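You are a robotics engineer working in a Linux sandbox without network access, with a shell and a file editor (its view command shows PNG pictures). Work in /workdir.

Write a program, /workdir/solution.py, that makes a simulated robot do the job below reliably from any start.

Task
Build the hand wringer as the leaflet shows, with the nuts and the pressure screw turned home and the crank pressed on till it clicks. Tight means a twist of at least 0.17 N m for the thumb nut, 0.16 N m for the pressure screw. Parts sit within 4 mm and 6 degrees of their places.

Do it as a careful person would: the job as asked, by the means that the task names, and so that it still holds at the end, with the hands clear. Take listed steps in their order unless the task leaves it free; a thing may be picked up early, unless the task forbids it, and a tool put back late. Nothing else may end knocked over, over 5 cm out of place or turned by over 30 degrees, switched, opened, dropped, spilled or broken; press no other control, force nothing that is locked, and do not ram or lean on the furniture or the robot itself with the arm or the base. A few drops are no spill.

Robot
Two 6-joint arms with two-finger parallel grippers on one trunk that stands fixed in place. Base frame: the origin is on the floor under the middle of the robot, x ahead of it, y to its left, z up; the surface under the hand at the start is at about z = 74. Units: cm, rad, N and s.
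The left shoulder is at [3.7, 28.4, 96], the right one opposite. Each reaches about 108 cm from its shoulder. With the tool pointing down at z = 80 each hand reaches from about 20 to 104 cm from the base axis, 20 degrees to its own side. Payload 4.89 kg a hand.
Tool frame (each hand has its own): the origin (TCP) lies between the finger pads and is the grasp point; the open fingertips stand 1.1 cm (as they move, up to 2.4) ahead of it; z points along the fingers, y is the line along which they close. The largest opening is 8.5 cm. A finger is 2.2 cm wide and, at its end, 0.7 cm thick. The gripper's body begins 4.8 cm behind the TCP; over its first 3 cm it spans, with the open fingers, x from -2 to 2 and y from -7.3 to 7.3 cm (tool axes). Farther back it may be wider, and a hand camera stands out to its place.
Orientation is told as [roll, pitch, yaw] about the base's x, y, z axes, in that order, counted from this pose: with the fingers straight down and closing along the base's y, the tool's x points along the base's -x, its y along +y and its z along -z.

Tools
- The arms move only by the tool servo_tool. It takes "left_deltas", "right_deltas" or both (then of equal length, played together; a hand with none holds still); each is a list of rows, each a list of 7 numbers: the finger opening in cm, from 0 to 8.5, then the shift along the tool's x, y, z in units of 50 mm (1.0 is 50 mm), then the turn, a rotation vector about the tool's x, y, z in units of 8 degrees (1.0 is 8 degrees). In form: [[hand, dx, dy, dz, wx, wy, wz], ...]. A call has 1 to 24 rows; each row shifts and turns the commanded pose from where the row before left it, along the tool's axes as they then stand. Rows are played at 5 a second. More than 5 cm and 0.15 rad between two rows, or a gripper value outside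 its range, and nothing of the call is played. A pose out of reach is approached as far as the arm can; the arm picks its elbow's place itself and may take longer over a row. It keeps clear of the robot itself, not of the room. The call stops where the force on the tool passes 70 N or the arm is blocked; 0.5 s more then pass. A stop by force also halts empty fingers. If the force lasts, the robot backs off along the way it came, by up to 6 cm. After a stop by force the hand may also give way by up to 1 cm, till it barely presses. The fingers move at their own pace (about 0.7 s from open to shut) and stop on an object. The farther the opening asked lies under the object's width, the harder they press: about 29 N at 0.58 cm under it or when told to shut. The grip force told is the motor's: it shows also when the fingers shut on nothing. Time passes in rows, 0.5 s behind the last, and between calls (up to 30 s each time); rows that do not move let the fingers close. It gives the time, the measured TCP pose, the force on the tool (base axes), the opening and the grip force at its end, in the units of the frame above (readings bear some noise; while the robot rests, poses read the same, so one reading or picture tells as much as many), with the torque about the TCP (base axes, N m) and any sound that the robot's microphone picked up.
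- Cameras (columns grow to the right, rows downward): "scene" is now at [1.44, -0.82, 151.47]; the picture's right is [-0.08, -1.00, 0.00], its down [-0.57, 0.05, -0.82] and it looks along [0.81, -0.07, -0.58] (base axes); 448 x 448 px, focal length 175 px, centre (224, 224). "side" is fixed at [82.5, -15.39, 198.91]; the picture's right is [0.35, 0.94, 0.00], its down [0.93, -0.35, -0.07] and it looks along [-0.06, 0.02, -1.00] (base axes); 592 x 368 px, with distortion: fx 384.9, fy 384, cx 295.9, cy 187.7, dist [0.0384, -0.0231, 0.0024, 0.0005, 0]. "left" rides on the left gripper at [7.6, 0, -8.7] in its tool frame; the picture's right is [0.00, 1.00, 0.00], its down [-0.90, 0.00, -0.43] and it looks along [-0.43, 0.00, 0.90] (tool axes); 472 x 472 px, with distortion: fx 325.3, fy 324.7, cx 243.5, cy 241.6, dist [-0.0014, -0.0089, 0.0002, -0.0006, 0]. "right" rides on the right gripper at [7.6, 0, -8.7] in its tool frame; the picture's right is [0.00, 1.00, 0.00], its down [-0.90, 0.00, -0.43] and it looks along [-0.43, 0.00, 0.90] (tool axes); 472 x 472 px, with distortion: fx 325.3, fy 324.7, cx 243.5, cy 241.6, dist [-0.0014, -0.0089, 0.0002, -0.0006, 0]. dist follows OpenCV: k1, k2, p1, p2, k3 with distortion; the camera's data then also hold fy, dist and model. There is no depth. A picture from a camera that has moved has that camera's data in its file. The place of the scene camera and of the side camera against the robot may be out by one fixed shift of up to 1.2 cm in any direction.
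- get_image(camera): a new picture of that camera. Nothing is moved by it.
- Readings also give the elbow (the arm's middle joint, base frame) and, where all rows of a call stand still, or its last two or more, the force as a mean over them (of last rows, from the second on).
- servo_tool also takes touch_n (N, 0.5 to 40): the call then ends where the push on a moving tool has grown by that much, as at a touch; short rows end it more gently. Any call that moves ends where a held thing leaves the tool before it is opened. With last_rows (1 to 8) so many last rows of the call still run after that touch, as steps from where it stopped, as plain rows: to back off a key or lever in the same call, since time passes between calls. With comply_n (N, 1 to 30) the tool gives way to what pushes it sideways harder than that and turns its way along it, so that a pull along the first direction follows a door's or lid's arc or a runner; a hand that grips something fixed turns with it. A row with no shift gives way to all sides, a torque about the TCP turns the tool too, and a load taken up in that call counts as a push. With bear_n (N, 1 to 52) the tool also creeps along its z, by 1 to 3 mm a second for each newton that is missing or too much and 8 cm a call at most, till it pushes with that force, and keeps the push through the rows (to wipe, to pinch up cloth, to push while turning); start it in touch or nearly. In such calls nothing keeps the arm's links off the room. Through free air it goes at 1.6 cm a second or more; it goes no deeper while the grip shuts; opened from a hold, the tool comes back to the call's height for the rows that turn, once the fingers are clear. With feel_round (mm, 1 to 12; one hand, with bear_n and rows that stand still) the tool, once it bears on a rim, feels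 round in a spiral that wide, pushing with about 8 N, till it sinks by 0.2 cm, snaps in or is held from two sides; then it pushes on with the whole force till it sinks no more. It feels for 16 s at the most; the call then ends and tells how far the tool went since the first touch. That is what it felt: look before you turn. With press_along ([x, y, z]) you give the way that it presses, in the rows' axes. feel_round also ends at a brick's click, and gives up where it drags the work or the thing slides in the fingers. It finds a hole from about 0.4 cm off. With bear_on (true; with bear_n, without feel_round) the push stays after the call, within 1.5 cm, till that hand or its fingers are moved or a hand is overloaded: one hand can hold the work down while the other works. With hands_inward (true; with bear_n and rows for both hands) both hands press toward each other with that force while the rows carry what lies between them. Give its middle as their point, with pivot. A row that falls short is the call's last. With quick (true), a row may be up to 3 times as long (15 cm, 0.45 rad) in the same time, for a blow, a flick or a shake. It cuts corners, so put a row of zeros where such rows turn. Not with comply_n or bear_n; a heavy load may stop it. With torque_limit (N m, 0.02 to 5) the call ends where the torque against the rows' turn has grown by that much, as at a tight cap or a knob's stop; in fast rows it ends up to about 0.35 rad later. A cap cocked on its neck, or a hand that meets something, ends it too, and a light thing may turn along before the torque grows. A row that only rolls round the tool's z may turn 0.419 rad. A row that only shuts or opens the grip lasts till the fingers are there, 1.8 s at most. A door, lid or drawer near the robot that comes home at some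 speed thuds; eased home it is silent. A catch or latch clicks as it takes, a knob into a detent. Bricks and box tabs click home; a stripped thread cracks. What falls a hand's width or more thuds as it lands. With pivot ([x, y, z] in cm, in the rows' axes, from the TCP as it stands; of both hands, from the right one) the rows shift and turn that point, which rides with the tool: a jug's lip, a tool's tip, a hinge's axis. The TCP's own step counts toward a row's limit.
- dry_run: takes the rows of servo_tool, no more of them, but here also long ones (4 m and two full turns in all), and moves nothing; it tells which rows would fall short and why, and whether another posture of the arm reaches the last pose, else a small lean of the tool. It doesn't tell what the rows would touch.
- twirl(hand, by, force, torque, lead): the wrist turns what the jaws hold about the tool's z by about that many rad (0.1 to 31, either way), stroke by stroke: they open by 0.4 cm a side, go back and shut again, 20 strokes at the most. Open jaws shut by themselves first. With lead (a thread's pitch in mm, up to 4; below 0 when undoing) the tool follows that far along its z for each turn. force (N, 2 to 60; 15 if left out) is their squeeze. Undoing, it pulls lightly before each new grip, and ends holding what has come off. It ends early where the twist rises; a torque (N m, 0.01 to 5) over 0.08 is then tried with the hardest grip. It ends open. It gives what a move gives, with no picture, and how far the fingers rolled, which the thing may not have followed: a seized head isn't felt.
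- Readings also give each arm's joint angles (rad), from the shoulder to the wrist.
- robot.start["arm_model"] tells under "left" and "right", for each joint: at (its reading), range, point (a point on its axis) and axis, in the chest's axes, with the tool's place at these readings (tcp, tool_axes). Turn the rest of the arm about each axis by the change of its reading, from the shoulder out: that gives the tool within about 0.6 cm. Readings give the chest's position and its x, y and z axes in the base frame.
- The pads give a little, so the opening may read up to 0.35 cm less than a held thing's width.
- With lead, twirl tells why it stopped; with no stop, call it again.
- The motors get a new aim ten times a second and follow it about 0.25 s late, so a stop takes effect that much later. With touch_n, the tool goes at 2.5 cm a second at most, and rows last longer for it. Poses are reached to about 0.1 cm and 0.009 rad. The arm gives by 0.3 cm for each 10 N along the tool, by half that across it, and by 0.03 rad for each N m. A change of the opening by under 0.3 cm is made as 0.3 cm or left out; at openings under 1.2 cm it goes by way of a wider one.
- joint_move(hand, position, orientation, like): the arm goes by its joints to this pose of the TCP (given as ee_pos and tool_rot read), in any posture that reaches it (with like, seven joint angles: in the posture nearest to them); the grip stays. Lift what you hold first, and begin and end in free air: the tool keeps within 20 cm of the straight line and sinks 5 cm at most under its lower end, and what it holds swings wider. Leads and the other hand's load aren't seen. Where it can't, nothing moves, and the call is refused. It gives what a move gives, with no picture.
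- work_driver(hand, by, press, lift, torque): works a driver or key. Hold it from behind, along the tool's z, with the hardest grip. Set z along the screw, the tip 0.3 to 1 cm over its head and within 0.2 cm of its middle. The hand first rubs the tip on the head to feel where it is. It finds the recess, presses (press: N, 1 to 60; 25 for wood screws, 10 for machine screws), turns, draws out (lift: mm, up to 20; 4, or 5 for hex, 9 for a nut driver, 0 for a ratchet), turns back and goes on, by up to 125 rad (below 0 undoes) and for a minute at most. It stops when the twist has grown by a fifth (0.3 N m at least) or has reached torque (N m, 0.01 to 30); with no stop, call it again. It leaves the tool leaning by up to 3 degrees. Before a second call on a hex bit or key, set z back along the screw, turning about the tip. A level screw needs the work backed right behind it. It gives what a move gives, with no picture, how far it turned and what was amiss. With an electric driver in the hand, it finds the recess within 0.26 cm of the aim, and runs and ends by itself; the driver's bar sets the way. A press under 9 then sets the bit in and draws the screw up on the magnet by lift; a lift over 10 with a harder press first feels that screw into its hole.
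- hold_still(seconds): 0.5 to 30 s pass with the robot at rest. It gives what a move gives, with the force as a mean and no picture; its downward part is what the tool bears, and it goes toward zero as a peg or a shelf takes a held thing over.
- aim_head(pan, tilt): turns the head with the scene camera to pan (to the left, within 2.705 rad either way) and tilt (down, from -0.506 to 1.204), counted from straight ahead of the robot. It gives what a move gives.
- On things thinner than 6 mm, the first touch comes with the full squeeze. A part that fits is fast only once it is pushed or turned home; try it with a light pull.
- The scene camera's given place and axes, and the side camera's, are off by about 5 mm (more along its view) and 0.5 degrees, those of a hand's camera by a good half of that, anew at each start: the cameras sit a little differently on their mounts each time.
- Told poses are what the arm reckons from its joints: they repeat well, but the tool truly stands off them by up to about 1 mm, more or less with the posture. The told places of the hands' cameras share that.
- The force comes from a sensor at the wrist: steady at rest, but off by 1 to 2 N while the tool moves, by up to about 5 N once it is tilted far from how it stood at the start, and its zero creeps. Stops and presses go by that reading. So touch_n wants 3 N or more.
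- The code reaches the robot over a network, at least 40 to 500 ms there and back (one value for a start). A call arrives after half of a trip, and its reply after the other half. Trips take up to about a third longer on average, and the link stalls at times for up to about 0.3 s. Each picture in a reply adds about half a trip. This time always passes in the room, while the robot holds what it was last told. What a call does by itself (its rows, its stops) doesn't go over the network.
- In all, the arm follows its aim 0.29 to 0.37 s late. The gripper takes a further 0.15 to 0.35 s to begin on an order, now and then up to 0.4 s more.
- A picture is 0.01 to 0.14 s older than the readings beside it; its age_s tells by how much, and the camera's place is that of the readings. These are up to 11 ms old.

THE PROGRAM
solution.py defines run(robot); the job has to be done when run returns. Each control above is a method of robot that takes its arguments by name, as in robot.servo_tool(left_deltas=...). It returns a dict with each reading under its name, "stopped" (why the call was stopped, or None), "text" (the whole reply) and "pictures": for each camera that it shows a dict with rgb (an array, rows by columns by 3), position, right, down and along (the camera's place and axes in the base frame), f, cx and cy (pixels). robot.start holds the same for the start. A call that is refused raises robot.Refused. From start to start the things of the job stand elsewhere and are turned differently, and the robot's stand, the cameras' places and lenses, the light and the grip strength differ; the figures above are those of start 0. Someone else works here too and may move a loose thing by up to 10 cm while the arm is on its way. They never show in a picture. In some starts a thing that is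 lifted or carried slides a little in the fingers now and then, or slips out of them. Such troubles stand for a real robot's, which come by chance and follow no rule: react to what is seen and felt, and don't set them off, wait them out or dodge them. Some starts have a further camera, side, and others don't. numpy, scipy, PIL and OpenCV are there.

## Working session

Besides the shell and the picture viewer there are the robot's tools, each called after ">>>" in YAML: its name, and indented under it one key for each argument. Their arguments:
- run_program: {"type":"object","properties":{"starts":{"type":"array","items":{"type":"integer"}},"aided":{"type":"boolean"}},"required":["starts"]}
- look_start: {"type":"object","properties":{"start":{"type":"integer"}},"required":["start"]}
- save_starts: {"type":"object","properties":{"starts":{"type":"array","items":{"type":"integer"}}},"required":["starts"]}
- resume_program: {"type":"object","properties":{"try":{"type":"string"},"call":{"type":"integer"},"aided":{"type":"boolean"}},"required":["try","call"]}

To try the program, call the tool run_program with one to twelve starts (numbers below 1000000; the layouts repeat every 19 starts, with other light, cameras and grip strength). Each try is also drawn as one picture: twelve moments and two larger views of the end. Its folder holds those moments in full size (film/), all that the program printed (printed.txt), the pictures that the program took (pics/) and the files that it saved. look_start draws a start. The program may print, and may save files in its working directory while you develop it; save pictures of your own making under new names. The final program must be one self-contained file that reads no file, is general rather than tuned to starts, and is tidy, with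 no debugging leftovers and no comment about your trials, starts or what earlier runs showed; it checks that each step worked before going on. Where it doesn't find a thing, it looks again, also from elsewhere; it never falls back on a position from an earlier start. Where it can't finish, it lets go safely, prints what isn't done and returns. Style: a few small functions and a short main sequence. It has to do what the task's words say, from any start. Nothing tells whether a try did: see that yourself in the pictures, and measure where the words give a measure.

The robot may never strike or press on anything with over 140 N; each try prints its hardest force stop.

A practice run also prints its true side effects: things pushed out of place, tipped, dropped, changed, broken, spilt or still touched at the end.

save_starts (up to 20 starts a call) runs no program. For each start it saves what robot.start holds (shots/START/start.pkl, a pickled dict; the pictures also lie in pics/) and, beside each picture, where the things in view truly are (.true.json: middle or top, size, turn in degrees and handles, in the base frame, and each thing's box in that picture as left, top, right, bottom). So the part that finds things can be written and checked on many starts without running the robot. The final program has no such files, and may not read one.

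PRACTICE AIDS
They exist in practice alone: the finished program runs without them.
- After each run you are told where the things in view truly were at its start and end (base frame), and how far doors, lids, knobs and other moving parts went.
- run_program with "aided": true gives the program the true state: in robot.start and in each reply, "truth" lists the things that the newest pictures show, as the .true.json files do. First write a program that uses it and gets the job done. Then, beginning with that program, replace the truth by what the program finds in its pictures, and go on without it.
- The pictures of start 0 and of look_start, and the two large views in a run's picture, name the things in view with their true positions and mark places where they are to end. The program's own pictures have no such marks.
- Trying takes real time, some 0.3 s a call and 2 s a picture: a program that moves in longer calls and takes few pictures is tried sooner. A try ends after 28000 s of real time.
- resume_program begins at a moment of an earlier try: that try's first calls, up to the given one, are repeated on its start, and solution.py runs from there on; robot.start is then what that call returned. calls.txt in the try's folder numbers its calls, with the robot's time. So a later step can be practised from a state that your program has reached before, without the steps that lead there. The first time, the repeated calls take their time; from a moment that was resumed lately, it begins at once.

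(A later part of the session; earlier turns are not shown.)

```bash
cd /workdir && sed -n 1130,1680p solution.py
```

```text
                 for rest in kind.usual_rests for _, T in self.scan(kind.shape, rest, 14)]
        for merit, T, kind in sorted(found, key=lambda f: -f[0]):
            if merit > 0.25 and self.bench.missing(kind) and room_for(self.bench, kind, T) > -0.35:
                self.add(kind, T)

    def add(self, kind, T):
        self.bench.things.append(Thing(kind, self.long_end(T) if kind is DRIVE_ROLLER else T))


def rectangle(low, high):
    return np.float32([low, (high[0], low[1]), high, (low[0], high[1])])


def find_table(bench, views):
    """Finds the table, and with it the shelf over it. Sets the cameras' gains so that its top has the colour WOOD."""
    score, T = next(Chart(bench, views, rectangle((20, -110), (145, 110))).scan(TABLE_TOP, np.eye(4), 1, 0.2))
    bench.rim = np.float32(apply(T, np.insert(rectangle(TABLE_TOP.low[:2], TABLE_TOP.high[:2]), 2, 0, axis=1))[:, :2])
    bench.overhead = [(WALL_SHELF, T)]
    top = apply(T, box(np.arange(-34, 35), np.arange(-64, 65), (0,)))
    for hand in bench.hands:
        hand.gain = 1.0
        seen = np.vstack([colours(view, view.project(top[view.clear(top)])[None])[0]
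                          for view in views if view.hand is hand and view.clear(top).any()] + [WOOD])
        wood = np.median(seen, axis=0)
        for width in 0.2, 0.1, 0.1:
            wood = np.median(seen[np.linalg.norm((tint(seen) - tint(wood)) * (0.2, 1.5, 1), axis=1) < width], axis=0)
        hand.gain = np.float32((np.array(WOOD) + 12) / (wood + 12))


def overviews(bench, xs, ys):
    """Pictures from straight above a grid of places, taken in a zigzag."""
    places = [np.array([x, y, bench.table]) for k, y in enumerate(ys) for x in xs[::(-1) ** k]]
    return [bench.look_from(place + 44 * Z, place) for place in places]


def close_views(bench, place):
    """Two slanting pictures of a place, from sides that are well apart and not hidden."""
    views, eyes = [], [place + apply(turn, (-13, 0, 22)) for turn in turns(Z, 8)]
    for wish in place + (-9, 10, 22), place + (-9, -10, 22):
        def awkward(eye):
            hidden = any(shape.hides(apply(inv(T), eye), apply(inv(T), [place + Z]))[0]
                         for shape, T in bench.obstacles())
            return np.linalg.norm(eye - wish) + 30 * hidden
        for eye in sorted(eyes, key=awkward):
            eyes = [other for other in eyes if other is not eye]
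            with contextlib.suppress(Trouble):
                views.append(bench.look_from(eye, place))
                break
    return views


def survey(bench):
    """Finds the table and all things on it. A second round looks from other places for what is missing."""
    views = []
    for xs, ys in SURVEY_ROUNDS:
        views += overviews(bench, xs, ys)
        find_table(bench, views)
        for kinds in [FRAME, LEAFLET], [STAND, *PARTS]:
            Chart(bench, views, bench.rim).find(kinds)
        if not any(map(bench.missing, [FRAME, *PARTS])):
            break
    if bench.missing(FRAME):
        raise Trouble("the frame is nowhere to be seen")
    bench.frame, rollers = bench.loose(FRAME)[0], bench.loose(DRIVE_ROLLER, TOP_ROLLER)
    if len(rollers) == 2 and bench.missing(CRADLE):
        middle = (rollers[0].pose + rollers[1].pose)[:2, 3] / 2
        bench.things.append(Thing(CRADLE, pose((*middle, bench.table), yaw_of(rollers[0].pose) * Z)))


def find_front(bench):
    """Turns the frame's axes so that its lettered side is the front."""
    for T in sorted((bench.frame.pose @ turn for turn in HALF_TURNS), key=lambda T: apply(T, -Y)[0]):
        try:
            view = bench.look_from(apply(T, (0, -24, 26)), apply(T, (0, -7, 1)))
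        except Trouble:
            continue
        T = Fit([(view, FRAME.shape)], T, T, [0.2, 0.2, 0.1, 0.002, 0.002, 0.005], bench.obstacles(bench.frame)).pose
        edge = apply(T, box(np.arange(-11, 11, 0.1), (-7,), (0.8, 0.95, 1.1)))
        light, free = tints(view, edge)[:, :2].sum(1), view.clear(edge, bench.obstacles(bench.frame))
        middle = np.abs(apply(inv(T), edge)[:, 0]) < 5
        if free[middle].mean() > 0.5 and free[~middle].any():
            contrast = np.percentile(light[free & middle], 85) - np.median(light[free & ~middle])
            if (contrast > 0.3) != (T[:3, 1] @ bench.frame.pose[:3, 1] > 0):
                bench.frame.pose = bench.frame.pose @ spin(Z, PI)
            return
    raise Trouble("the frame's lettering can't be seen")


def open_side_up(views, T):
    """Whether what looks like an upright drip pan is one: then a shaded band runs round inside its bright rim."""
    def light(inset):
        x, y, z = PAN.shape.high - (inset, inset, 0)
        band = np.vstack([box(np.linspace(-7, 7, 29), (-y, y), (z,)), box((-x, x), np.linspace(-1.5, 1.5, 13), (z,))])
        return np.concatenate([tints(view, apply(T, band))[:, 0] for view in views]).mean()
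    return light(0.17) - light(0.55) > 0.04


def rolled_over(bench, kind, views, T):
    """How well a shiny round thing on its side explains the views near a pose, and its pose then."""
    place = apply(T, kind.shape.centre)[:2]
    poses = [shift(*place, bench.table + height) @ turn @ kind.rests[1]
             for height in (0, BASE_TOP) for turn in turns(Z, 24)]
    found = sorted((gleam(views, kind.shape, P) for P in poses), key=lambda found: -found[0])
    return next(((shine, P) for shine, P in found if can_lie(bench, kind, P)), (0.0, T))


def credit(bench, kind, views, fit):
    """The score of a fit, provided that it rests on enough edges and that the colours match."""
    inner = apply(fit.pose, kind.shape.inner)
    shown = [(view, inner[view.clear(inner, bench.obstacles())]) for view in views]
    return fit.score * (fit.evidence > 15 and likeness(kind, [s for s in shown if len(s[1])], 1) > 0.4)


def inspect(bench, chart, kind, guesses):
    """Looks at the guessed poses from close by. Gives how well the thing fits there, any way round, and its pose."""
    centre, others = kind.shape.centre, bench.obstacles()
    views = close_views(bench, apply(guesses[0], centre))
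    starts = [T @ pose(centre, PI * axis) @ shift(*-centre) for T in guesses for axis in (0 * X, X, Y, Z)]
    if kind.shape.radius < 3.5:
        place = shift(*apply(guesses[0], centre)[:2], bench.table)
        starts += [place @ turn @ rest for rest in kind.rests for turn in turns(Z, 16)]
    free = [fit_lying(views, kind.shape, T, others, False) for T in starts]
    flat = [fit_lying(views, kind.shape, laid_flat(bench, kind, fit.pose), others, True) for fit in free]
    fits = sorted(free + flat, key=lambda fit: -fit.evidence * (fit.score - (0.15 if fit in flat else 0.21)))
    if kind is PAN and views and abs(fits[0].pose[2, 2]) > 0.5:
        way_up = 1 if open_side_up(views, next(fit.pose for fit in fits if fit.pose[2, 2] > 0)) else -1
        fits = [fit for fit in fits if way_up * fit.pose[2, 2] > 0]
    fit, T = fits[0], fits[0].pose
    if kind.shape.shiny:
        all_views = views + [view for view, _ in chart.showing(kind, T)]
        shine, P = rolled_over(bench, kind, all_views, T)
        if shine > max(0.7, gleam(all_views, kind.shape, T)[0]):
            return shine - 0.45, P
    return credit(bench, kind, views, fit) * can_lie(bench, kind, T), T


def hunt(bench, chart, kind, hints):
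    """Looks in a chart for a thing that may have fallen, and checks the likeliest places. Gives the doubtful finds."""
    guesses, doubtful = chart.guesses(kind, hints), []
    for _ in range(3):
        if guesses and bench.missing(kind):
            here = [T for T in guesses if same_place(kind, T, guesses[0])]
            guesses = [T for T in guesses if not same_place(kind, T, guesses[0])]
            score, T = inspect(bench, chart, kind, here[:8])
            score -= 0.1 * sum(lost.kind is kind and same_place(kind, lost.pose, T, 0.8) for lost in bench.lost)
            if score > SURE:
                chart.add(kind, T)
            elif score > LIKELY:
                doubtful.append((score, T))
    return doubtful


def check_known(bench, chart, middle):
    """Makes sure that the parts round the middle of a chart still lie where they did, or else looks for them."""
    unclear = [thing for thing in bench.loose(*PARTS) if np.abs(thing.pose[:2, 3] - middle).max() < 17
               and len(chart.showing(thing.kind, thing.pose)) > 1
               and chart.examine(thing.kind, thing.pose, False)[0] < 0.25]
    for thing in unclear:
        others = bench.obstacles(thing)
        fit = fit_lying(close_views(bench, thing.pose[:3, 3]), thing.shape, thing.pose, others, True)
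        if fit.score < LIKELY:
            bench.things.remove(thing)
            hunt(bench, chart, thing.kind, [thing.pose])


def search(bench, kind, near, hints=()):
    """Looks for a missing part patch by patch, from a place on. A doubtful find counts if there is no better one."""
    low, high, doubtful = bench.rim.min(0) + 18, bench.rim.max(0) - 18, []
    grid = itertools.product(np.linspace(low[0], high[0], 2), np.linspace(low[1], high[1], 4))
    for middle in [near, *sorted(map(np.array, grid), key=lambda place: np.linalg.norm(place - near))]:
        x, y = middle = np.clip(middle, low - 8, high + 8)
        views = overviews(bench, np.clip((x - 11, x + 11), 40, min(96, high[0])), (y + 11, y - 11))
        chart = Chart(bench, views, cv2.intersectConvexConvex(rectangle(middle - 25, middle + 25), bench.rim)[1][:, 0])
        check_known(bench, chart, middle)
        doubtful += hunt(bench, chart, kind, list(hints))
        if not bench.missing(kind):
            return
    if not doubtful:
        raise Trouble(f"a {kind.name} is nowhere to be seen")
    bench.things.append(Thing(kind, max(doubtful, key=lambda found: found[0])[1]))


def look_inside(bench, kind, goal):
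    """Looks whether a part has dropped into the frame at its goal, wholly or partly, and notes it there."""
    views, others = close_views(bench, goal[:3, 3]), bench.obstacles()
    starts = (raised(laid_flat(bench, kind, goal), height) for height in np.arange(-12, 2, 0.5))
    fits = [fit_lying(views, kind.shape, T, others, False) for T in starts]
    fits = [fit for fit in fits if credit(bench, kind, views, fit) > SURE]
    if fits:
        bench.things.append(Thing(kind, max(fits, key=lambda fit: fit.evidence * (fit.score - 0.21)).pose))
    return bool(fits)


def look_again(bench, lost):
    """Finds a thing that isn't where it was. It may just have fallen straight down, perhaps right into its place."""
    bench.things.remove(lost)
    bench.lost.append(lost)
    over_goal = lost.goal is not None and np.linalg.norm((lost.pose - lost.goal)[:2, 3]) < 5
    if over_goal and look_inside(bench, lost.kind, lost.goal):
        return
    drops = (raised(lost.pose, -depth) for depth in np.arange(0, 50, 0.25))
    landed = next((T for T in drops if gap_under(bench, lost.kind, T) < 0), lost.pose)
    search(bench, lost.kind, lost.pose[:2, 3], [landed])


def measure_frame(bench, views, T):
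    """How well the frame fits each of two views near this pose, and the pose midway between the two fits."""
    built = [(thing.shape, T @ thing.seat) for thing in bench.things if thing.seat is not None]
    a, b = (Fit([(view, FRAME.shape)], T, T, [0.5, 0.5, 0.03, 0.001, 0.001, 0.025], built, 5) for view in views)
    return (a.score + b.score) / 2 - max(0, gap(a.pose, b.pose)[0] - 0.5), between(a.pose, b.pose, 0.5)


def find_frame(bench):
    """Measures the frame's pose afresh from above, also if it has been moved."""
    last = bench.frame.pose
    views = [bench.look_from(apply(last, (x, 0, 44)) - 10 * X, apply(last, (x, 0, 0))) for x in (-9, 9)]
    score, T = measure_frame(bench, views, last)
    if score < 0.35:
        chart = Chart(bench, views, rectangle(last[:2, 3] - 28, last[:2, 3] + 28))
        chart.hiding = []
        guesses = [min((P @ turn for turn in HALF_TURNS), key=lambda Q: gap(Q, last)[1])
                   for _, P in chart.scan(FRAME.shape, np.eye(4), 6)]
        score, T = max((measure_frame(bench, views, P) for P in [last, *guesses]), key=lambda found: found[0])
    if score < 0.2:
        raise Trouble("the frame can't be made out")
    bench.frame.pose = T


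# ---------------------------------------------------------------- planning how to carry a part

LEANS = (0, 0.2, -0.2, 0.4, -0.4, 0.6, -0.6, 0.8, -0.8, 1.0, -1.0, 1.17, -1.17)
SKEWS = (0, 0.2, -0.2, 0.4, -0.4, 0.6, -0.6)


def span(width, skew):
    """The opening at which the pads meet a thing of this width that lies askew between them."""
    return (width + 2.0 * np.abs(np.sin(skew))) / np.cos(skew)


class Grip:
    """One way to take a part that lies at T: `tool` is the pose of the tool in the part's axes.

    The tool leans about the line along which it closes. That line may be turned by `skew` from the pinch's, and kept
    `level` where the pinch's line slants.
    """

    def __init__(self, hand, T, pinch, flip, lean, skew=0.0, level=False):
        point, axis, self.width = pinch
        point, across = apply(T, point), apply(spin(Z, skew), flip * T[:3, :3] @ axis)
        tips = max(point[2] - 0.8 - level * abs(across[2]) * self.width / 2, hand.bench.table + 0.12)
        across = unit(across * (1, 1, not level))
        tool = shift(*point[:2], tips + 0.8 * np.cos(lean) + 1.1 * abs(np.sin(lean)))
        tool[:3, :3] = np.array([unit(np.cross(across, Z)), across, unit(Z - across[2] * across)]).T
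        self.hand, self.pinch, self.lean, self.skew = hand, pinch, lean, skew
        self.tool = inv(T) @ tool @ spin(Y, lean) @ DOWN @ shift(z=0.8 - fingertip(self.width))
        self.wide = min(8.5, span(self.width, skew) + 1.4)

    def keep_off_table(self, T):
        """Draws the grip up as far as the fingertips need for laying the part down at this pose."""
        put = T @ self.tool
        lowest = apply(put, box((-1.1, 1.1), (0,), (fingertip(self.width),)))[:, 2].min()
        self.tool = inv(T) @ raised(put, np.clip(self.hand.bench.table + 0.12 - lowest, 0, 0.8))

    def sweep(self):
        """The shapes and poses, in the part's axes, that the hand passes through as it takes the part."""
        stages = (self.wide, 3), (self.wide, 0), (self.width, 0)
        return [(hand_shape(round(opening, 1)), self.tool @ shift(z=-back)) for opening, back in stages]

    def suits(self, thing, T, others, need):
        """Whether the hand has room to take the thing so at this pose, and meets it with the pads alone."""
        way = [raised(T @ self.tool, height) for height in (0, 2, 5)]
        nearly_shut = hand_shape(round(self.width + 0.25, 1))
        return (self.hand.can_pass(way, self.wide, others + [(thing.shape, T)], need)
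                and (self.skew or clearance([(nearly_shut, self.tool)], [(thing.shape, np.eye(4))]) > -0.03))


def grips(bench, kind, T, skew=0.0):
    """The grips with which an arm can reach a part at this pose, each with its awkwardness."""
    for hand, pinch, flip, lean, level in itertools.product(bench.hands, kind.pinches, (1, -1), LEANS, (False, True)):
        slant = abs(T[2, :3] @ pinch[1])
        if 0.08 * level <= slant < 0.6:
            grip, best = Grip(hand, T, pinch, flip, lean, skew, level), kind.pinches[0]
            cost = max(abs(lean), 2 * abs(lean) - 0.8) + 3 * slant + level
            cost += 0.1 * np.linalg.norm(pinch[0] - best[0]) + 1.5 * (pinch[2] != best[2])
            cost += strain(hand, T @ grip.tool) + strain(hand, raised(T @ grip.tool, 5))
            if cost < np.inf:
                yield cost, grip


class Aim:
    """Where a part is to go: the poses that will do, the way in (a shift back from them), and the tool's most tilt."""

    def __init__(self, goals, entry, tilt=1.2, offset=np.inf):
        self.goals, self.entry, self.tilt, self.offset = goals, entry, tilt, offset


def plan_carry(bench, thing, start, aim, skew=0.0):
    """The handiest grip that takes the thing up at the start and in to one of the goals, and that goal; or None."""
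    options, others = [], bench.obstacles(thing)
    for cost, grip in grips(bench, thing.kind, start, skew):
        grip.keep_off_table(aim.goals[0])
        for goal in aim.goals if abs(grip.pinch[0][0]) < aim.offset else ():
            put = goal @ grip.tool
            tilt = np.arccos(np.clip(-put[2, 2], -1, 1))
            if tilt < aim.tilt:
                awkward = max(tilt, 2 * tilt - 0.8) + 2.5 * np.arccos(min(1, goal[2, 2])) + 0.02 * gap(start, goal)[0]
                awkward += strain(grip.hand, put) + strain(grip.hand, shift(*aim.entry) @ put)
                options.append((cost + awkward, grip, goal))
    options = sorted((o for o in options if o[0] < np.inf), key=lambda o: o[0])
    takes = functools.cache(lambda grip, need: grip.suits(thing, start, others, need))
    for need in 0.3, 0.05:
        for _, grip, goal in options:
            way = [shift(*share * aim.entry) @ goal @ grip.tool for share in np.linspace(0, 1, 5)]
            if takes(grip, need) and grip.hand.can_pass(way, grip.width + 0.6, others, need):
                return grip, goal
    return None


def free_places(bench, thing, rest, near, avoid=(), tight=False):
    """Poses in which the thing can lie near a given spot: in a few ever roomier spots, or in many tight ones."""
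    low = bench.rim.min(0) - 20
    free = cv2.fillConvexPoly(np.zeros((200, 200), np.uint8), np.int32(bench.rim - low), 1)
    inland = cv2.distanceTransform(free, cv2.DIST_L2, 5) > (3 if tight else 10)
    for shape, T in [*bench.obstacles(thing), *avoid]:
        outline = cv2.convexHull(np.int32(np.round(apply(T, shape.corners)[:, :2] - low)))
        cv2.polylines(cv2.fillConvexPoly(free, outline, 0), [outline], True, 0, 8 if shape.high[2] > 15 else 1)
    room, spots = cv2.distanceTransform(free, cv2.DIST_L2, 5), []
    footprints = [(turn, np.int32(np.round(apply(turn @ rest, thing.shape.probes)[:, :2]))) for turn in turns(Z, 8)]
    margin, needs = (1.5, [3] * 14) if tight else (3, range(4, 16, 2))
    for cell in sorted(np.argwhere(inland & (room > 3))[:, ::-1], key=lambda cell: np.linalg.norm(cell + low - near)):
        spot = shift(*(cell + low), bench.table)
        if (len(spots) < len(needs) and room[cell[1], cell[0]] > needs[len(spots)]
                and all(np.linalg.norm(cell - other) > 8 for other in spots)
                and min(Posture(hand.side, spot @ DOWN).stretch for hand in bench.hands) < 76):
            fitting = [turn for turn, cells in footprints if room[tuple((cells + cell).T[::-1])].min() > margin]
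            spots += [cell] * bool(fitting)
            yield from (spot @ turn @ rest for turn in fitting)


def plan_stopover(bench, thing, aim, near, avoid, tight):
    """The first of the fewest carries by way of free places after which the thing can go to its aim, if any."""
    groups, aims = [list(free_places(bench, thing, rest, near, avoid, tight)) for rest in thing.kind.rests
                    if thing.kind is not SCREW or abs(rest[2, 2]) < 0.5], [aim]
    for _ in range(3):
        handy = [[place for place in places if not aim or any(plan_carry(bench, thing, place, goal) for goal in aims)]
                 for places in groups]
        aims = [Aim(places, 4 * Z) for places in handy if places]
        for skew, goal in itertools.product(SKEWS, aims):
            carry = plan_carry(bench, thing, thing.pose, goal, skew)
            if carry:
                return carry
        groups = [[P for P in places if not any(P is Q for Q in good)] for places, good in zip(groups, handy)]
    return None


def apart(pair, T, others):
    """Whether two hands have room for their grips on a thing at this pose, also a little drawn back."""
    arms = [Posture(grip.hand.side, T @ grip.tool).joints for grip in pair]
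    return np.linalg.norm(arms[0][:, None] - arms[1], axis=2).min() > 18 and all(
        grip.hand.can_pass([T @ grip.tool @ shift(z=-back) for back in (0, 7)], grip.wide, others, 3) for grip in pair)


def plan_handover(bench, thing, near):
    """Two hands' grips that set a long part upright, its pose as it changes hands, and its new place; or None."""
    others, upright = bench.obstacles(thing), thing.kind.rests[0]
    places = [P for tight in (False, True) for P in list(free_places(bench, thing, upright, near, tight=tight))[:8]]
    meetings = [pose((x, y, bench.table + 22), turn) for x, y in ((56, 0), (56, 20), (56, -20))
                for turn in Rotation.random(150, random_state=0).as_rotvec()]

    @functools.cache
    def strains(grip):
        return np.array([strain(grip.hand, T @ grip.tool) + 0.5 * (T[2, :3] @ grip.tool[:3, 2]) for T in meetings])

    def suitable(T):
        return [(cost, grip) for cost, grip in grips(bench, thing.kind, T)
                if abs(grip.pinch[0][0]) < 3.5 and abs(grip.lean) < 0.7 and grip.suits(thing, T, others, 0.05)]

    firsts = suitable(thing.pose)
    for place in places if firsts else ():
        pairs = [(a + b, first, second) for (a, first), (b, second) in itertools.product(firsts, suitable(place))
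                 if first.hand is not second.hand]
        for _, *pair in sorted(pairs, key=lambda pair: pair[0]):
            if clearance(*(grip.sweep() for grip in pair)) > 0.4:
                total = sum(map(strains, pair))
                for k in np.argsort(total)[:20]:
                    T = meetings[k]
                    if total[k] < 1 and apart(pair, T, others) and clearance([(thing.shape, T)], others) > 2.5:
                        return *pair, T, place
    return None


# ---------------------------------------------------------------- picking up and putting down

ON_TABLE = np.array([0.3, 0.3, 0.03, 0.002, 0.002, 0.06])
IN_THE_AIR = 0.25, 0.25, 0.25, 0.02, 0.02, 0.06
STEADY = 0.12, 0.12, 0.08, 0.002, 0.002, 0.015
FIRMLY_HELD = 0.07, 0.04, 0.07, 0.01, 0.012, 0.015
LOOSELY_HELD = 0.35, 0.06, 0.35, 0.02, 0.12, 0.04


def sight(bench, thing, views, spread):
    """Fits a thing that should be near its last known pose."""
    T = bench.place_of(thing)
    spread = np.array(spread) * np.r_[[1] * 5, min(1, 4 / thing.shape.radius)]
    fit = Fit([(view, thing.shape) for view in views], T, shift(*T[:3, 3]), spread, bench.obstacles(thing))
    return fit


def sight_frame(bench, *views):
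    """The frame's pose as these views have it. Where little of it shows, what was known before counts for more."""
    fit = sight(bench, bench.frame, views, STEADY)
    if fit.evidence > 40 and fit.score < 0.2:
        raise Trouble("the frame isn't where it was", bench.frame)
    T = between(bench.frame.pose, fit.pose, min(1, fit.evidence / 120))
    bench.frame.pose = between(bench.frame.pose, T, 0.5)
    return T


def sight_held(hand, view):
    """Finds how the held thing now sits between the fingers, which it may have slid in. Tells whether it could."""
    thing, pads = hand.held, view.tool @ shift(z=fingertip(view.opening) - 0.8)
    firm, loose = (Fit([(view, thing.shape)], view.tool @ hand.hold, pads, s) for s in (FIRMLY_HELD, LOOSELY_HELD))
    fit = loose if loose.score > firm.score + 0.08 else firm
    if fit.score > 0.15:
        thing.pose, hand.hold = fit.pose, inv(view.tool) @ fit.pose
    return fit.score > 0.15


def short_of(hand, goal, way):
    return (goal[:3, 3] - hand.pose[:3, 3]) @ way


def approach(hand, goal, thing, way=-Z):
    """Brings the open fingers to a thing along a direction, feeling for anything in their way."""
    before = shift(*-2 * way) @ goal
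    stopped = hand.play(line(hand.aim, before, 0.5) + line(before, goal, 0.5), touch_n=6)
    if stopped and short_of(hand, goal, way) > 0.3:
        hand.move(shift(*-4 * way) @ hand.aim)
        for either in hand.bench.hands:
            either.missed.append(goal)
        raise Trouble(f"the fingers touched something on the way to the {thing.kind.name}", thing)


def close_on(hand, take, grip, thing, way=-Z):
    """Brings the open fingers round a thing and shuts them on it."""
    approach(hand, take, thing, way)
    hand.gripped = hand.grip(grip.width - 1.0)
    if not max(0.25, grip.width - 0.6) < hand.gripped < span(grip.width, grip.skew) + 0.3:
        hand.grip(min(8.5, max(grip.wide, hand.gripped + 0.7)))
        hand.move(shift(*-5 * way) @ hand.aim)
        raise Trouble(f"the fingers missed the {thing.kind.name}", thing)


def spot(bench, hand, thing, spread):
    """Measures where a loose thing lies, with the hand that is about to take it."""
    views = [hand.look()]
    fit = sight(bench, thing, views, spread)
    seen, T = fit.score > 0.21 and fit.end_score > 0.17, fit.pose
    if thing.shape.shiny and abs(T[2, 2]) < 0.2:
        shine, P = gleam(views, thing.shape, thing.pose)
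        seen, T = (True, P) if shine > 0.7 else (seen, T)
    if not seen:
        raise Trouble(f"the {thing.kind.name} isn't where it was", thing)
    thing.pose = T


def pick(bench, thing, grip):
    """Takes a loose thing up, after one look at the whole of it and a last one from just above it."""
    hand = grip.hand
    hand.travel(hand.within_reach(raised(thing.pose @ grip.tool, 6 + 0.5 * thing.shape.radius)), grip.wide)
    spot(bench, hand, thing, ON_TABLE)
    approach(hand, raised(thing.pose @ grip.tool, 3), thing)
    spot(bench, hand, thing, ON_TABLE / 2)
    close_on(hand, thing.pose @ grip.tool, grip, thing)
    skews, point = np.linspace(0, grip.skew, 9), apply(thing.pose, grip.pinch[0])
    turned = grip.skew - skews[np.argmin(np.abs(span(grip.width, skews) - 0.15 - hand.gripped))]
    hand.held, hand.hold = thing, inv(hand.pose) @ pose(point, turned * Z) @ shift(*-point) @ thing.pose
    hand.move(raised(hand.aim, 4), 1.0)


def let_go(hand, away, seat=None):
    """Opens the fingers a little and draws them away by a shift."""
    thing, hand.held = hand.held, None
    thing.seat = seat
    hand.grip(hand.reading("opening") + 0.8)
    hand.move(shift(*away) @ hand.aim, 1.5, touch_n=10)


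def put_down(bench, hand, place):
    """Sets the held thing down on the table."""
    thing = hand.held
    hand.travel(raised(place @ inv(hand.hold), 4))
    sight_held(hand, hand.look())
    target = place @ inv(hand.hold)
    hand.move(raised(target, 1.5), 0.6, touch_n=5) or hand.move(raised(target, -0.3), 0.2, touch_n=4)
    if short_of(hand, target, -Z) > 0.8:
        hand.move(raised(hand.aim, 4))
        raise Trouble(f"something is in the way of putting the {thing.kind.name} down")
    let_go(hand, 5 * Z)
    thing.pose = place


def hand_over(bench, thing, first, second, meeting, place):
    """Takes a part up with one hand, passes it to the other and sets it down."""
    giver, taker = first.hand, second.hand
    pick(bench, thing, first)
    giver.travel(meeting @ inv(giver.hold))
    sight_held(giver, giver.look())
    taker.travel(thing.pose @ second.tool @ shift(z=-6), second.wide, alone=False)
    spot(bench, taker, thing, IN_THE_AIR)
    close_on(taker, thing.pose @ second.tool, second, thing, taker.aim[:3, 2])
    taker.held, taker.hold = thing, inv(taker.pose) @ thing.pose
    let_go(giver, -7 * giver.aim[:3, 2])
    put_down(bench, taker, place)


def move_aside(bench, thing, aim, near, avoid=()):
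    """Sets a part down at a better place. Tells whether a hand could get at it."""
    carry = plan_stopover(bench, thing, aim, near, avoid, False) or plan_stopover(bench, thing, aim, near, avoid, True)
    if carry:
        pick(bench, thing, carry[0])
        put_down(bench, carry[0].hand, carry[1])
    return bool(carry)


def rearrange(bench, thing, aim):
    """Helps a part on that no grip takes to its aim: turns it over, moves it, or moves a part that hems it in."""
    here = apply(thing.pose, thing.shape.centre)[:2]
    near = 55, 0.7 * aim.goals[0][1, 3] + 0.3 * here[1]
    plan = thing.kind in (PAN, SPRING, BRIDGE) and thing.pose[2, 2] < 0.5 and plan_handover(bench, thing, near)
    if plan:
        hand_over(bench, thing, *plan)
    elif not move_aside(bench, thing, aim, near):
        gaps = {other: clearance([(other.shape, other.pose)], [(thing.shape, thing.pose)], 7)
                for other in bench.loose(*PARTS)}
        room = [(Shape([box(*zip(thing.shape.low - 5, thing.shape.high + 5))], step=5), thing.pose)]
        if not any(move_aside(bench, other, None, other.pose[:2, 3], room)
                   for other in sorted(gaps, key=gaps.get) if other is not thing and gaps[other] < 7):
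            raise Trouble(f"no hand can get at the {thing.kind.name}", thing)


def fetch(bench, kind, aim):
    """Picks up a part with a grip that can take it to its aim, if need be after setting it down on the way."""
    for _ in range(5):
        if not bench.loose(kind):
            search(bench, kind, bench.frame.pose[:2, 3])
        things = sorted(bench.loose(kind), key=lambda thing: gap(thing.pose, aim.goals[0])[0])
        for thing in things:
            carry = plan_carry(bench, thing, thing.pose, aim)
            if carry:
                thing.goal = carry[1]
```

```bash
cd /workdir && sed -n 1680,2180p solution.py
```

```text
                thing.goal = carry[1]
                pick(bench, thing, carry[0])
                return carry[0].hand, thing.goal
        rearrange(bench, things[0], aim)
    raise Trouble(f"no grip takes the {kind.name} to its place")


def press(hand, goal, way, limit, done):
    """Pushes toward the goal, step by step, till `done` or the force passes the limit. Gives the distance left."""
    idle, left, force = hand.reading("wrist_force"), short_of(hand, goal, way), 0.0
    for _ in range(45):
        before, step = left, np.clip(min(left, (limit - force) / 25), 0.25, 1.0)
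        stopped = hand.play([shift(*way * step * share) @ hand.aim for share in (0.5, 1)])
        left, force = short_of(hand, goal, way), (idle - hand.reading("wrist_force")) @ way
        if (stopped and "held" not in stopped) or force > limit or left < -0.6 or done(left, before - left, force):
            break
    return left


def bottomed(left, headway, force):
    return left < 0.3 and headway < 0.1 and force > 6


def empty_hand(bench, hand):
    """Puts what the hand holds down on a free spot: as it is held, or else as it hangs from a tool that points down."""
    thing, tool = hand.held, inv(hand.hold)
    rests = [thing.shape.resting(turn_of(laid_flat(bench, thing.kind, T @ hand.hold)))
             for T in (hand.pose, pointing_down(hand.pose))]
    for rest, tight in itertools.product((rest for rest in rests if (rest @ tool)[2, 2] < -0.35), (False, True)):
        places = free_places(bench, thing, rest, thing.pose[:2, 3] - (15, 0), tight=tight)
        for place in sorted((P for P in places if strain(hand, P @ tool) < 3), key=lambda P: gap(P, rest)[1])[:6]:
            with contextlib.suppress(Trouble):
                if hand.held:
                    return put_down(bench, hand, place)
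    raise Trouble(f"the {thing.kind.name} couldn't be put down", None if hand.held else thing)


def recover(bench, trouble):
    """After a trouble: frees the hands and brings what is known up to date."""
    for hand in bench.hands:
        hand.aim = hand.pose
        if hand.held:
            empty_hand(bench, hand)
    if trouble.thing in bench.loose(*PARTS):
        look_again(bench, trouble.thing)
    elif bench.frame:
        find_frame(bench)


def insist(bench, step, *arguments):
    """Does a step; after any trouble it tidies up and tries again, a few times."""
    trouble = None
    for hand in bench.hands:
        hand.missed = []
    for _ in range(10):
        try:
            if trouble:
                recover(bench, trouble)
            return step(bench, *arguments)
        except Trouble as new:
            trouble = new
        except Exception as error:
            trouble = Trouble(repr(error))
        print(f"Trouble: {trouble}.")
    raise trouble


# ---------------------------------------------------------------- bringing the frame within easy reach

NUT_SEATS = [shift(11.2 * x, 2.45 * y, 20.4) for x, y in ((1, 1), (-1, -1), (-1, 1), (1, -1))]


def tipped_board(side, tilt):
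    """The pose of a feed board on its pins while it is still tipped up about its outer edge."""
    return shift(0, 8.15 * side, 8.3) @ spin(X, -side * tilt) @ shift(y=-2.1 * side)


FIRST_STEPS = FRAME.shape, FULL_STRETCH, [shift(z=4.5)]
LAST_STEPS = WORK_ROOM, 78.7, [shift(z=27), *(raised(seat, 5) for seat in NUT_SEATS),
                               *(shift(0, 2 * side, 4.5) @ tipped_board(side, 0.28) for side in (1, -1))]


def handy(bench, F, needs, fixtures, margin):
    """Whether the frame at this pose meets the needs of some steps: a free room, and places within an arm's stretch."""
    room, stretch, places = needs
    return clearance([(room, F)], fixtures) > margin - 0.5 and all(
        any(Posture(hand.side, T).stretch < stretch - margin and hand.can_pass([T], 5.0, fixtures, 1 + margin)
            for hand in bench.hands for T in (F @ place @ turn @ DOWN for turn in HALF_TURNS)) for place in places)


def in_the_way(part, swept):
    body = [(part.shape, part.pose)]
    return clearance(swept, body) < 1.0 or clearance(swept[-1:], body) < 2.0


def plan_move(bench, needs):
    """The nearest handy pose of the frame, the room needed to get there, and the parts that lie in that room."""
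    start, parts, best = bench.frame.pose, bench.loose(*PARTS), None
    fixtures = [(thing.shape, thing.pose) for thing in bench.loose(LEAFLET, CRADLE, STAND)]
    spare = [min(1.0, clearance([(FRAME.shape, start)], [fixture]) - 0.2) for fixture in fixtures]
    for move in sorted(itertools.product(np.arange(0, -26, -2), np.arange(-10, 11, 2)), key=np.linalg.norm):
        F, length = shift(*move) @ start, np.linalg.norm(move)
        if (best is None or length < best[0]) and handy(bench, F, needs, fixtures, min(length, 1.2)):
            swept = [(FRAME.shape, T) for T in line(start, F, 1.5)]
            if all(clearance(swept, [fixture], 1.0) >= need for fixture, need in zip(fixtures, spare)):
                blocking = [part for part in parts if length and in_the_way(part, swept)]
                if best is None or length + 5 * len(blocking) < best[0]:
                    best = length + 5 * len(blocking), F, swept + [(WORK_ROOM, F)], blocking
    if best is None:
        raise Trouble("there is no place on the table where the frame is within reach")
    return best[1:]


def frame_grips(bench, F):
    """For each hand a grip on one of the frame's two nearest brackets that also serves at the pose F."""
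    start, found = bench.frame.pose, {}
    nearest = sorted(FRAME.pinches, key=lambda pinch: apply(start, pinch[0])[0])[:2]
    built = [(FRAME.shape, np.eye(4))] + [(thing.shape, thing.seat) for thing in bench.things if thing.seat is not None]
    others = [(thing.shape, thing.pose) for thing in bench.loose(LEAFLET, CRADLE, STAND, *PARTS)]
    for hand, pinch in zip(bench.hands, sorted(nearest, key=lambda pinch: -apply(start, pinch[0])[1])):
        options = [Grip(hand, start, pinch, flip, lean) for flip in (1, -1) for lean in LEANS]
        options = [grip for grip in options if all(
            hand.can_pass([raised(T @ grip.tool, height) for height in (0, 2, 5)], grip.wide,
                          others + [(shape, T @ seat) for shape, seat in built], 0.2)
            for T in (start, F))]
        found[hand] = sorted(options, key=lambda g: abs(g.lean) + sum(strain(hand, T @ g.tool) for T in (start, F)))
    for pair in itertools.product(*found.values()):
        bodies = [[(hand_shape(grip.wide), start @ grip.tool)] for grip in pair]
        if clearance(*bodies) > 2 and all(grip.hand.can_pass([start @ grip.tool], grip.wide, body, 1)
                                          for grip, body in zip(pair, bodies[::-1])):
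            return pair
    raise Trouble("the two hands can't get hold of the frame")


def wheel_frame(bench, F):
    """Lifts the frame's near side a little with both hands, draws it to the pose F and lets it down."""
    frame, pair = bench.frame, frame_grips(bench, F)
    for grip in pair:
        grip.hand.travel(raised(frame.pose @ grip.tool, 5), grip.wide, alone=grip is pair[0])
    takes = [sight_frame(bench, grip.hand.look()) @ grip.tool for grip in pair]
    try:
        for grip, take in zip(pair, takes):
            close_on(grip.hand, take, grip, frame)
        near = (pair[0].pinch[0] + pair[1].pinch[0]) * (0.5, 0.5, 0)
        edge = -np.sign(near) * (13.0, 6.5, 0)
        tipped = pose(edge, unit(np.cross(near, Z)) * 0.8 / np.linalg.norm(near - edge)) @ shift(*-edge)
        stops = [frame.pose, frame.pose @ tipped, F @ tipped, F]
        holds = {grip.hand: inv(frame.pose) @ grip.hand.aim for grip in pair}
        for A, B in zip(stops, stops[1:]):
            if bench.play({hand: [T @ hold for T in line(A, B, 0.4)] for hand, hold in holds.items()}):
                raise Trouble("the frame met something on its way", frame)
            frame.pose = B
    finally:
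        for grip in pair:
            grip.hand.grip(grip.wide)
        bench.play({hand: [raised(hand.aim, height) for height in (1, 2, 3, 4, 5)] for hand in bench.hands})


def place_frame(bench, needs):
    """Sees to it that the frame stands where the next steps need it, moving parts out of its way first."""
    for _ in range(len(PARTS)):
        F, room, blocking = plan_move(bench, needs)
        if gap(F, bench.frame.pose)[0] < 1:
            return
        for part in blocking:
            if not move_aside(bench, part, None, part.pose[:2, 3], room):
                raise Trouble(f"no hand can get the {part.kind.name} out of the frame's way", part)
        wheel_frame(bench, F)
        find_frame(bench)
    raise Trouble("the frame doesn't stay where it is put")


# ---------------------------------------------------------------- the steps of the leaflet

SLOT_MOUTH, SCREW_START, NUT_START = 18.58, 20.2, 21.0
SCREW_PITCH, TIGHT = 0.4, 0.25
SEATED = 0.1, 0.1, 0.25, 0.02, 0.02, 0.02
STANDING = 0.15, 0.15, 0.25, 0.05, 0.05, 0.2


def line_up(bench, hand, seat, back):
    """Holds the part off its seat by a shift, looks at both, and gives the tool's pose that seats it."""
    hand.travel(shift(*back) @ bench.frame.pose @ seat @ inv(hand.hold))
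    view = hand.look()
    if not sight_held(hand, view):
        raise Trouble(f"the {hand.held.kind.name} sits askew in the fingers")
    return sight_frame(bench, view) @ seat @ inv(hand.hold)


def bring(bench, kind, seats, entry, slack=0.3, hover=1.5 * Z, **limits):
    """Fetches a part and lowers it onto one of the seats. Gives the hand, which still holds it, and that seat."""
    goals = [bench.frame.pose @ seat @ turn for seat in seats for turn in kind.alike]
    back = inv(bench.frame.pose)
    hand, goal = fetch(bench, kind, Aim(goals, entry * Z, **limits))
    for aside, force in (0, 10), (0, 20), (0.2, 10), (-0.2, 10), (0.35, 20), (-0.35, 20):
        target = line_up(bench, hand, back @ goal, entry * Z + hover)
        target = shift(*aside * unit(np.cross(target[:3, 1], Z))) @ target
        hand.move(raised(target, entry), 1.0)
        hand.move(raised(target, 0.6), 0.3, touch_n=4) or hand.move(raised(target, -0.3), 0.12, touch_n=4)
        left = short_of(hand, target, -Z)
        if left > slack:
            left = press(hand, target, -Z, force, lambda left, *_: left < slack / 2)
            hand.move(hand.pose)
        if left < slack:
            return hand, back @ goal
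        hand.move(raised(target, entry), 1.0)
    raise Trouble(f"the {kind.name} doesn't go in")


def confirm(bench, hand, thing):
    """Looks whether a part sits on its seat, in doubt from two more sides. If not, it counts as loose again."""
    views = [hand.look()]
    for _ in range(2):
        views = views or close_views(bench, bench.place_of(thing)[:3, 3])
        sight_frame(bench, *views)
        fit = sight(bench, thing, views, SEATED)
        if fit.score > 0.25 and np.linalg.norm(fit.step[:3]) < 0.45 and np.linalg.norm(fit.step[3:5]) < 0.09:
            return
        views = None
    thing.pose, thing.seat = fit.pose, None
    raise Trouble(f"the {thing.kind.name} doesn't sit right", thing)


def fit_part(bench, kind, seat, entry):
    """Lowers a part onto its seat from `entry` above it."""
    if not bench.part_at(kind, seat):
        hand, seat = bring(bench, kind, [seat], entry, offset=4)
        let_go(hand, (entry + 1) * Z, seat)
        confirm(bench, hand, bench.part_at(kind, seat))


def start_bearing(bench, kind, seat):
    """Sets a bearing into its slot, as far as it slides freely while the hand has room."""
    hand, mouth = bring(bench, kind, [raised(seat, SLOT_MOUTH - seat[2, 3])], 2.2, 0.35)
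    others, fingers, top = bench.obstacles(hand.held), hand_shape(hand.width + 0.8), hand.pose[2, 3]
    way = list(itertools.takewhile(lambda T: clearance([(fingers, T)], others) > 0.05,
                                   line(hand.aim, raised(hand.aim, seat[2, 3] - SLOT_MOUTH), 0.2)))
    if way and not bench.reply["stopped"]:
        hand.play(way, touch_n=4)
    sunk = top - hand.pose[2, 3]
    let_go(hand, (sunk + 3) * Z, raised(mouth, -sunk))


def poke(point, yaw, lean, opening):
    """The pose of a leaning tool whose lowest fingertip edge is at the point."""
    return pose(point, yaw * Z) @ spin(Y, lean) @ DOWN @ shift(1.1 * np.sign(lean), 0, -fingertip(opening))


def plan_poke(bench, thing, seat, opening, lowest):
    """How the fingertips can push a bearing deepest, though not below the height `lowest` in the frame.

    Gives the hand, the tool's pose in the frame's axes with the bearing on its seat, and the heights above that
    pose between which the hand has room.
    """
    others, options = bench.obstacles(thing), []
    for hand, yaw, lean in itertools.product(bench.hands, (PI / 2, -PI / 2), (0, 1.0, -1.0, 1.12, -1.12)):
        top = thing.shape.high[2] - (0.6 if lean and thing.kind is not TOP else 0.0)
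        tool = seat @ poke((0, -0.2 * np.sign(yaw * lean), top), yaw, lean, opening)
        heights = np.linspace(SLOT_MOUTH + 2.7 - seat[2, 3], max(0, lowest - top - seat[2, 3]), 40)
        way = (raised(bench.frame.pose @ tool, height) for height in heights)
        way = list(itertools.takewhile(lambda T: hand.can_pass([T], opening, others, 0.1), way))
        if way:
            cost = 0.3 * abs(lean) + strain(hand, way[0]) + strain(hand, way[-1]) + 0.01 * gap(hand.aim, way[0])[0]
            low = heights[len(way) - 1] + 0.3 * (len(way) < len(heights))
            options.append((3 * low + cost, hand, tool, heights[0], low))
    if not options:
        raise Trouble(f"no hand can get at the {thing.kind.name}")
    return min(options, key=lambda option: option[0])[1:]


def push_bearing(bench, thing, seat, wide, opening, lowest=0.0):
    """Comes down on a bearing with the fingers `wide`, sets them to the opening and pushes it as deep as they can."""
    hand, tool, high, low = plan_poke(bench, thing, seat, wide, lowest)
    now = thing.seat[2, 3] - seat[2, 3]
    if low and now < low + 0.5:
        return
    hand.travel(raised(bench.frame.pose @ tool, high), wide)
    target = sight_frame(bench, hand.look()) @ tool
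    hand.move(raised(target, now + 0.7), 0.5, touch_n=5)
    hand.grip(opening)
    left = press(hand, raised(target, low), -Z, 52, lambda *state: bottomed(*state) or (low and state[0] < 0.15))
    thing.seat = raised(seat, low + left * (left > 0.4))
    hand.move(raised(hand.pose, 1), 1.0)
    hand.grip(wide)
    hand.move(raised(target, high), 1.5)
    if abs(left) > 0.4:
        raise Trouble(f"the {thing.kind.name} doesn't come to rest where it should")


def fit_bearing(bench, kind, seat):
    """Starts a bearing in its slot and pushes it down: first on its middle, then with a post between the fingers."""
    if not bench.part_at(kind, seat, SLOT_MOUTH - seat[2, 3]):
        start_bearing(bench, kind, seat)
    thing = bench.part_at(kind, seat)
    push_bearing(bench, thing, seat, 1.3, 1.3)
    push_bearing(bench, thing, seat, 2.3, 2.3, 17.0)
    push_bearing(bench, thing, seat, 2.7, 2.17)
    if thing.seat[2, 3] > seat[2, 3] + 0.1:
        raise Trouble(f"no hand can push the {kind.name} home")


def twirl_nut(bench, hand, by):
    """Turns the nut between the fingers by up to that angle. Gives how far it went, and whether it got tight."""
    axis, rolled = hand.aim, 0.0
    while rolled < abs(by) - 1:
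        bench.reply = bench.robot.twirl(hand=hand.name, by=float(np.sign(by) * min(31, abs(by) - rolled)),
                                        lead=float(np.sign(by)), torque=TIGHT)
        more, stopped = abs(bench.reply["fingers rolled"]), bench.reply["stopped"]
        hand.aim, hand.opening, rolled = hand.pose, float(hand.reading("opening")), rolled + more
        if stopped or more < 0.5:
            return rolled, "twist" in str(stopped)
        on_axis = pose((*axis[:2, 3], hand.aim[2, 3]), (yaw_of(hand.aim) - yaw_of(axis)) * Z)
        hand.move(on_axis @ pose(turn=turn_of(axis)))
    return rolled, False


def fit_nut(bench, seat):
    """Sets a thumb nut on its stud and turns it till it is tight."""
    if bench.part_at(NUT, seat):
        return
    hand, start = bring(bench, NUT, [raised(seat, NUT_START - seat[2, 3])], 2.2, 0.35, tilt=0.1)
    nut, hand.held = hand.held, None
    rolled, tight = twirl_nut(bench, hand, 70)
    if not tight or rolled < 25:
        twirl_nut(bench, hand, -rolled - 2)
        hand.held = nut
        hand.gripped = hand.grip(NUT.pinches[0][2] - 1.0)
        hand.move(raised(hand.aim, 3), 0.5)
        raise Trouble("the thumb nut didn't run home")
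    nut.seat = raised(start, seat[2, 3] - NUT_START)
    hand.move(raised(hand.aim, 3), 1.0)
    confirm(bench, hand, nut)


def over_bar(bench, hand, screw):
    """The tool's pose that takes the standing screw by the ends of its bar, with the wrist rolled well back."""
    T = bench.place_of(screw) @ pose(5.21 * Z, PI / 2 * Z) @ DOWN @ shift(z=0.6 - fingertip(5.2))
    roll = Posture(hand.side, T).roll
    return T @ spin(Z, wrap(roll + 0.35, PI) - 0.35 - roll)


def wind(hand, angle, step, **options):
    """Rolls the tool clockwise by the angle and follows the screw's thread."""
    angles = np.linspace(0, angle, 2 + int(angle / step))[1:]
    return hand.play([hand.aim @ pose(SCREW_PITCH * a / (2 * PI) * Z, a * Z) for a in angles], **options)


def screw_stroke(bench, hand, screw, slowly):
    """Gives the screw up to half a turn. Tells whether it is tight."""
    take = over_bar(bench, hand, screw)
    back = Posture(hand.side, take).roll - Posture(hand.side, hand.aim).roll
    hand.play([hand.aim @ spin(Z, angle) for angle in np.linspace(0, back, 2 + int(abs(back) / 0.4))[1:]])
    hand.move(take, 0.5, touch_n=6)
    idle, first, tight = hand.reading("torque")[2], Posture(hand.side, hand.aim).roll, False
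    if abs(hand.grip(4.0) - 5.2) > 0.4:
        hand.grip(6.6)
        raise Trouble("the fingers missed the bar of the pressure screw")
    if wind(hand, 1.3 - first, 0.05 if slowly else 0.13, torque_limit=0.1):
        for _ in range(15):
            wind(hand, 0.025, 0.01)
            tight = hand.reading("torque")[2] - idle > TIGHT
            if tight:
                break
    turned = Posture(hand.side, hand.pose).roll - first
    screw.seat = screw.seat @ pose(-SCREW_PITCH * turned / (2 * PI) * Z, -turned * Z)
    hand.grip(6.5)
    return tight


def fit_screw(bench, seat):
    """Stands the pressure screw in the bridge's hole and turns it home by its bar."""
    if not bench.part_at(SCREW, seat):
        hand, start = bring(bench, SCREW, [raised(seat, SCREW_START - seat[2, 3])], 2.0, 0.15)
        let_go(hand, -4 * hand.aim[:3, 2], raised(start, -0.25))
    screw = bench.part_at(SCREW, seat)
    hand = min(bench.hands, key=lambda hand: strain(hand, raised(over_bar(bench, hand, screw), 3)))
    hand.travel(raised(over_bar(bench, hand, screw), 3), 6.6)
    view = hand.look()
    sight_frame(bench, view)
    fit = sight(bench, screw, [view], STANDING)
    if fit.score < 0.2:
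        screw.pose, screw.seat = bench.place_of(screw), None
        raise Trouble("the pressure screw doesn't stand in its hole", screw)
    screw.seat = pose(screw.seat[:3, 3], yaw_of(inv(bench.frame.pose) @ fit.pose) * Z)
    tight = any(screw_stroke(bench, hand, screw, screw.seat[2, 3] < seat[2, 3] + 0.6) for _ in range(14))
    hand.move(raised(hand.aim, 3), 1.0)
    screw.seat[2, 3] = seat[2, 3]
    if not tight:
        raise Trouble("the pressure screw doesn't get tight")
    confirm(bench, hand, screw)


def fit_board(bench, side):
    """Hooks a feed board over its pins, tipped so that the hand clears the rollers, and lets it down."""
    seat = shift(0, 6.2 * side, 8.25)
    if not bench.part_at(BOARD, seat):
        hand, _ = bring(bench, BOARD, [tipped_board(side, tilt) for tilt in (0.24, 0.28, 0.32)], 1.8, 0.35,
                        hover=2 * side * bench.frame.pose[:3, 1] + 1.2 * Z, offset=4)
        let_go(hand, -4 * hand.aim[:3, 2], seat)
        confirm(bench, hand, bench.part_at(BOARD, seat))


def press_crank(bench, hand, seat):
    """Pushes the held crank onto the shaft. Tells whether it clicked."""
    out = bench.frame.pose[:3, 0]
    for aside in np.array([(0, 0), (0, 0), (0.2, 0), (-0.2, 0), (0, 0.2), (0, -0.2)]):
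        target = line_up(bench, hand, shift(0, *aside) @ seat, 3 * out)
        hand.move(shift(*2.4 * out) @ target, 1.0)
        hand.move(shift(*0.6 * out) @ target, 0.15, touch_n=4)
        if press(hand, target, -out, 14, lambda left, *_: left < 1.0) < 1.0:
            press(hand, target, -out, 50, lambda *_: "snap" in str(bench.reply.get("heard")))
        clicked = "snap" in str(bench.reply.get("heard"))
        hand.move(hand.pose)
        if clicked:
            return True
        hand.move(shift(*3 * out) @ target, 0.4, touch_n=15)
    return False


def fit_crank(bench, seat):
    """Presses the crank onto the long shaft till it clicks."""
    if not bench.part_at(CRANK, seat):
        F = bench.frame.pose
        hand, goal = fetch(bench, CRANK, Aim([F @ seat @ turn for turn in CRANK.alike], 3 * F[:3, 0], offset=1))
        if not press_crank(bench, hand, inv(F) @ goal):
            raise Trouble("the crank doesn't click onto the shaft")
        let_go(hand, -5 * hand.aim[:3, 2], seat)


def hang_crank(bench):
    """Takes the crank's handle between the fingers for a moment, so that it comes to hang straight down."""
    crank = next(thing for thing in bench.things if thing.kind is CRANK)
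    T, obstacles = bench.place_of(crank), bench.obstacles()
    options = [Grip(hand, T, CRANK_HANDLE, flip, lean) for hand in bench.hands for flip in (1, -1) for lean in LEANS]
    options = [grip for grip in options
               if grip.hand.can_pass([raised(T @ grip.tool, height) for height in (0, 4, 8)], 7, obstacles, 0.3)]
    if not options:
        raise Trouble("no hand can get at the crank's handle")
    grip = min(options, key=lambda grip: abs(grip.lean) + strain(grip.hand, T @ grip.tool))
    hand, grip.wide = grip.hand, 7.0
    hand.travel(raised(T @ grip.tool, 8), grip.wide)
    view = hand.look()
    close_on(hand, sight_frame(bench, view) @ crank.seat @ grip.tool, grip, crank)
    hand.grip(4.0)
    hand.move(raised(hand.aim, 8), 1.5)


# ---------------------------------------------------------------- the job

def get_ready(bench):
    """Lifts the hands clear of the table, parks them and calibrates their cameras."""
    for hand in bench.hands:
        hand.move(hand.within_reach(raised(hand.aim, max(0, bench.table + 38 - hand.aim[2, 3]))))
        hand.park()
        if not hand.calibrate():
            raise Trouble(f"the {hand.name} camera doesn't make out its fingers")


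def clear_hands(bench):
    for hand in bench.hands:
        hand.aim = hand.pose
        if hand.held:
            empty_hand(bench, hand)
    for hand in sorted(bench.hands, key=lambda hand: abs(hand.aim[1, 3])):
        hand.park()


STEPS = [
    ("checking the cameras", get_ready),
    ("finding the parts", survey),
    ("finding the frame's front", find_front),
    ("setting the frame within reach", place_frame, FIRST_STEPS),
    ("drip pan", fit_part, PAN, shift(z=1.55), 3.0),
    *[("bronze bearing", fit_bearing, BRONZE, shift(x, 0, 7.0)) for x in (11.2, -11.2)],
    ("drive roller", fit_part, DRIVE_ROLLER, shift(z=8.8), 12.5),
    *[("middle bearing", fit_bearing, MIDDLE, shift(x, 0, 8.85)) for x in (11.2, -11.2)],
    ("top roller", fit_part, TOP_ROLLER, shift(z=12.65), 9.0),
    *[("top bearing", fit_bearing, TOP, shift(x, 0, 12.7)) for x in (11.2, -11.2)],
    ("leaf spring", fit_part, SPRING, shift(z=14.45), 7.5),
    ("thrust cup", fit_part, CUP, shift(z=17.05), 1.5),
    ("bridge", fit_part, BRIDGE, shift(z=19.2), 3.3),
    ("making room for the last parts", place_frame, LAST_STEPS),
    *[("thumb nut", fit_nut, seat) for seat in NUT_SEATS],
    ("pressure screw", fit_screw, shift(z=18.43)),
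    *[("feed board", fit_board, side) for side in (1, -1)],
    ("crank", fit_crank, shift(15.35, 0, 8.8)),
    ("hanging the crank straight", hang_crank),
]


def run(robot):
    bench, done = Bench(robot), 0
    try:
        for _, step, *arguments in STEPS:
            insist(bench, step, *arguments)
            done += 1
        print("The wringer is built.")
    except Trouble:
        print("Not done: " + ", ".join(name for name, *_ in STEPS[done:]) + ".")
    with contextlib.suppress(Trouble):
        insist(bench, clear_hands)
```

```bash
cd /workdir && grep -n -A8 "^def sight(" src/f_handling.py; grep -n -B1 -A1 "# dev" src/*.py | grep -v "# dev" | grep -E "return [a-z_]+$" | head -20
```

```text
175:def sight(bench, thing, views, spread):
176-    """Fits a thing that should be near its last known pose."""
177-    T = bench.place_of(thing)
178-    spread = np.array(spread) * np.r_[[1] * 5, min(1, 4 / thing.shape.radius)]
179-    fit = Fit([(view, thing.shape) for view in views], T, shift(*T[:3, 3]), spread, bench.obstacles(thing))
180-    note("sight", thing.kind.name, fit.step.round(3), round(fit.score, 2), round(fit.evidence), fmt(fit.pose), 'ends', round(fit.end_score, 2), round(getattr(fit, 'end_length', 0)))  # dev
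181-    show(thing.kind.name, views[-1], [(thing.shape, fit.pose)], others=bench.obstacles(thing))  # dev
182-    return fit
183-
src/d_arms.py-137-        return view
src/f_handling.py-182-    return fit
```

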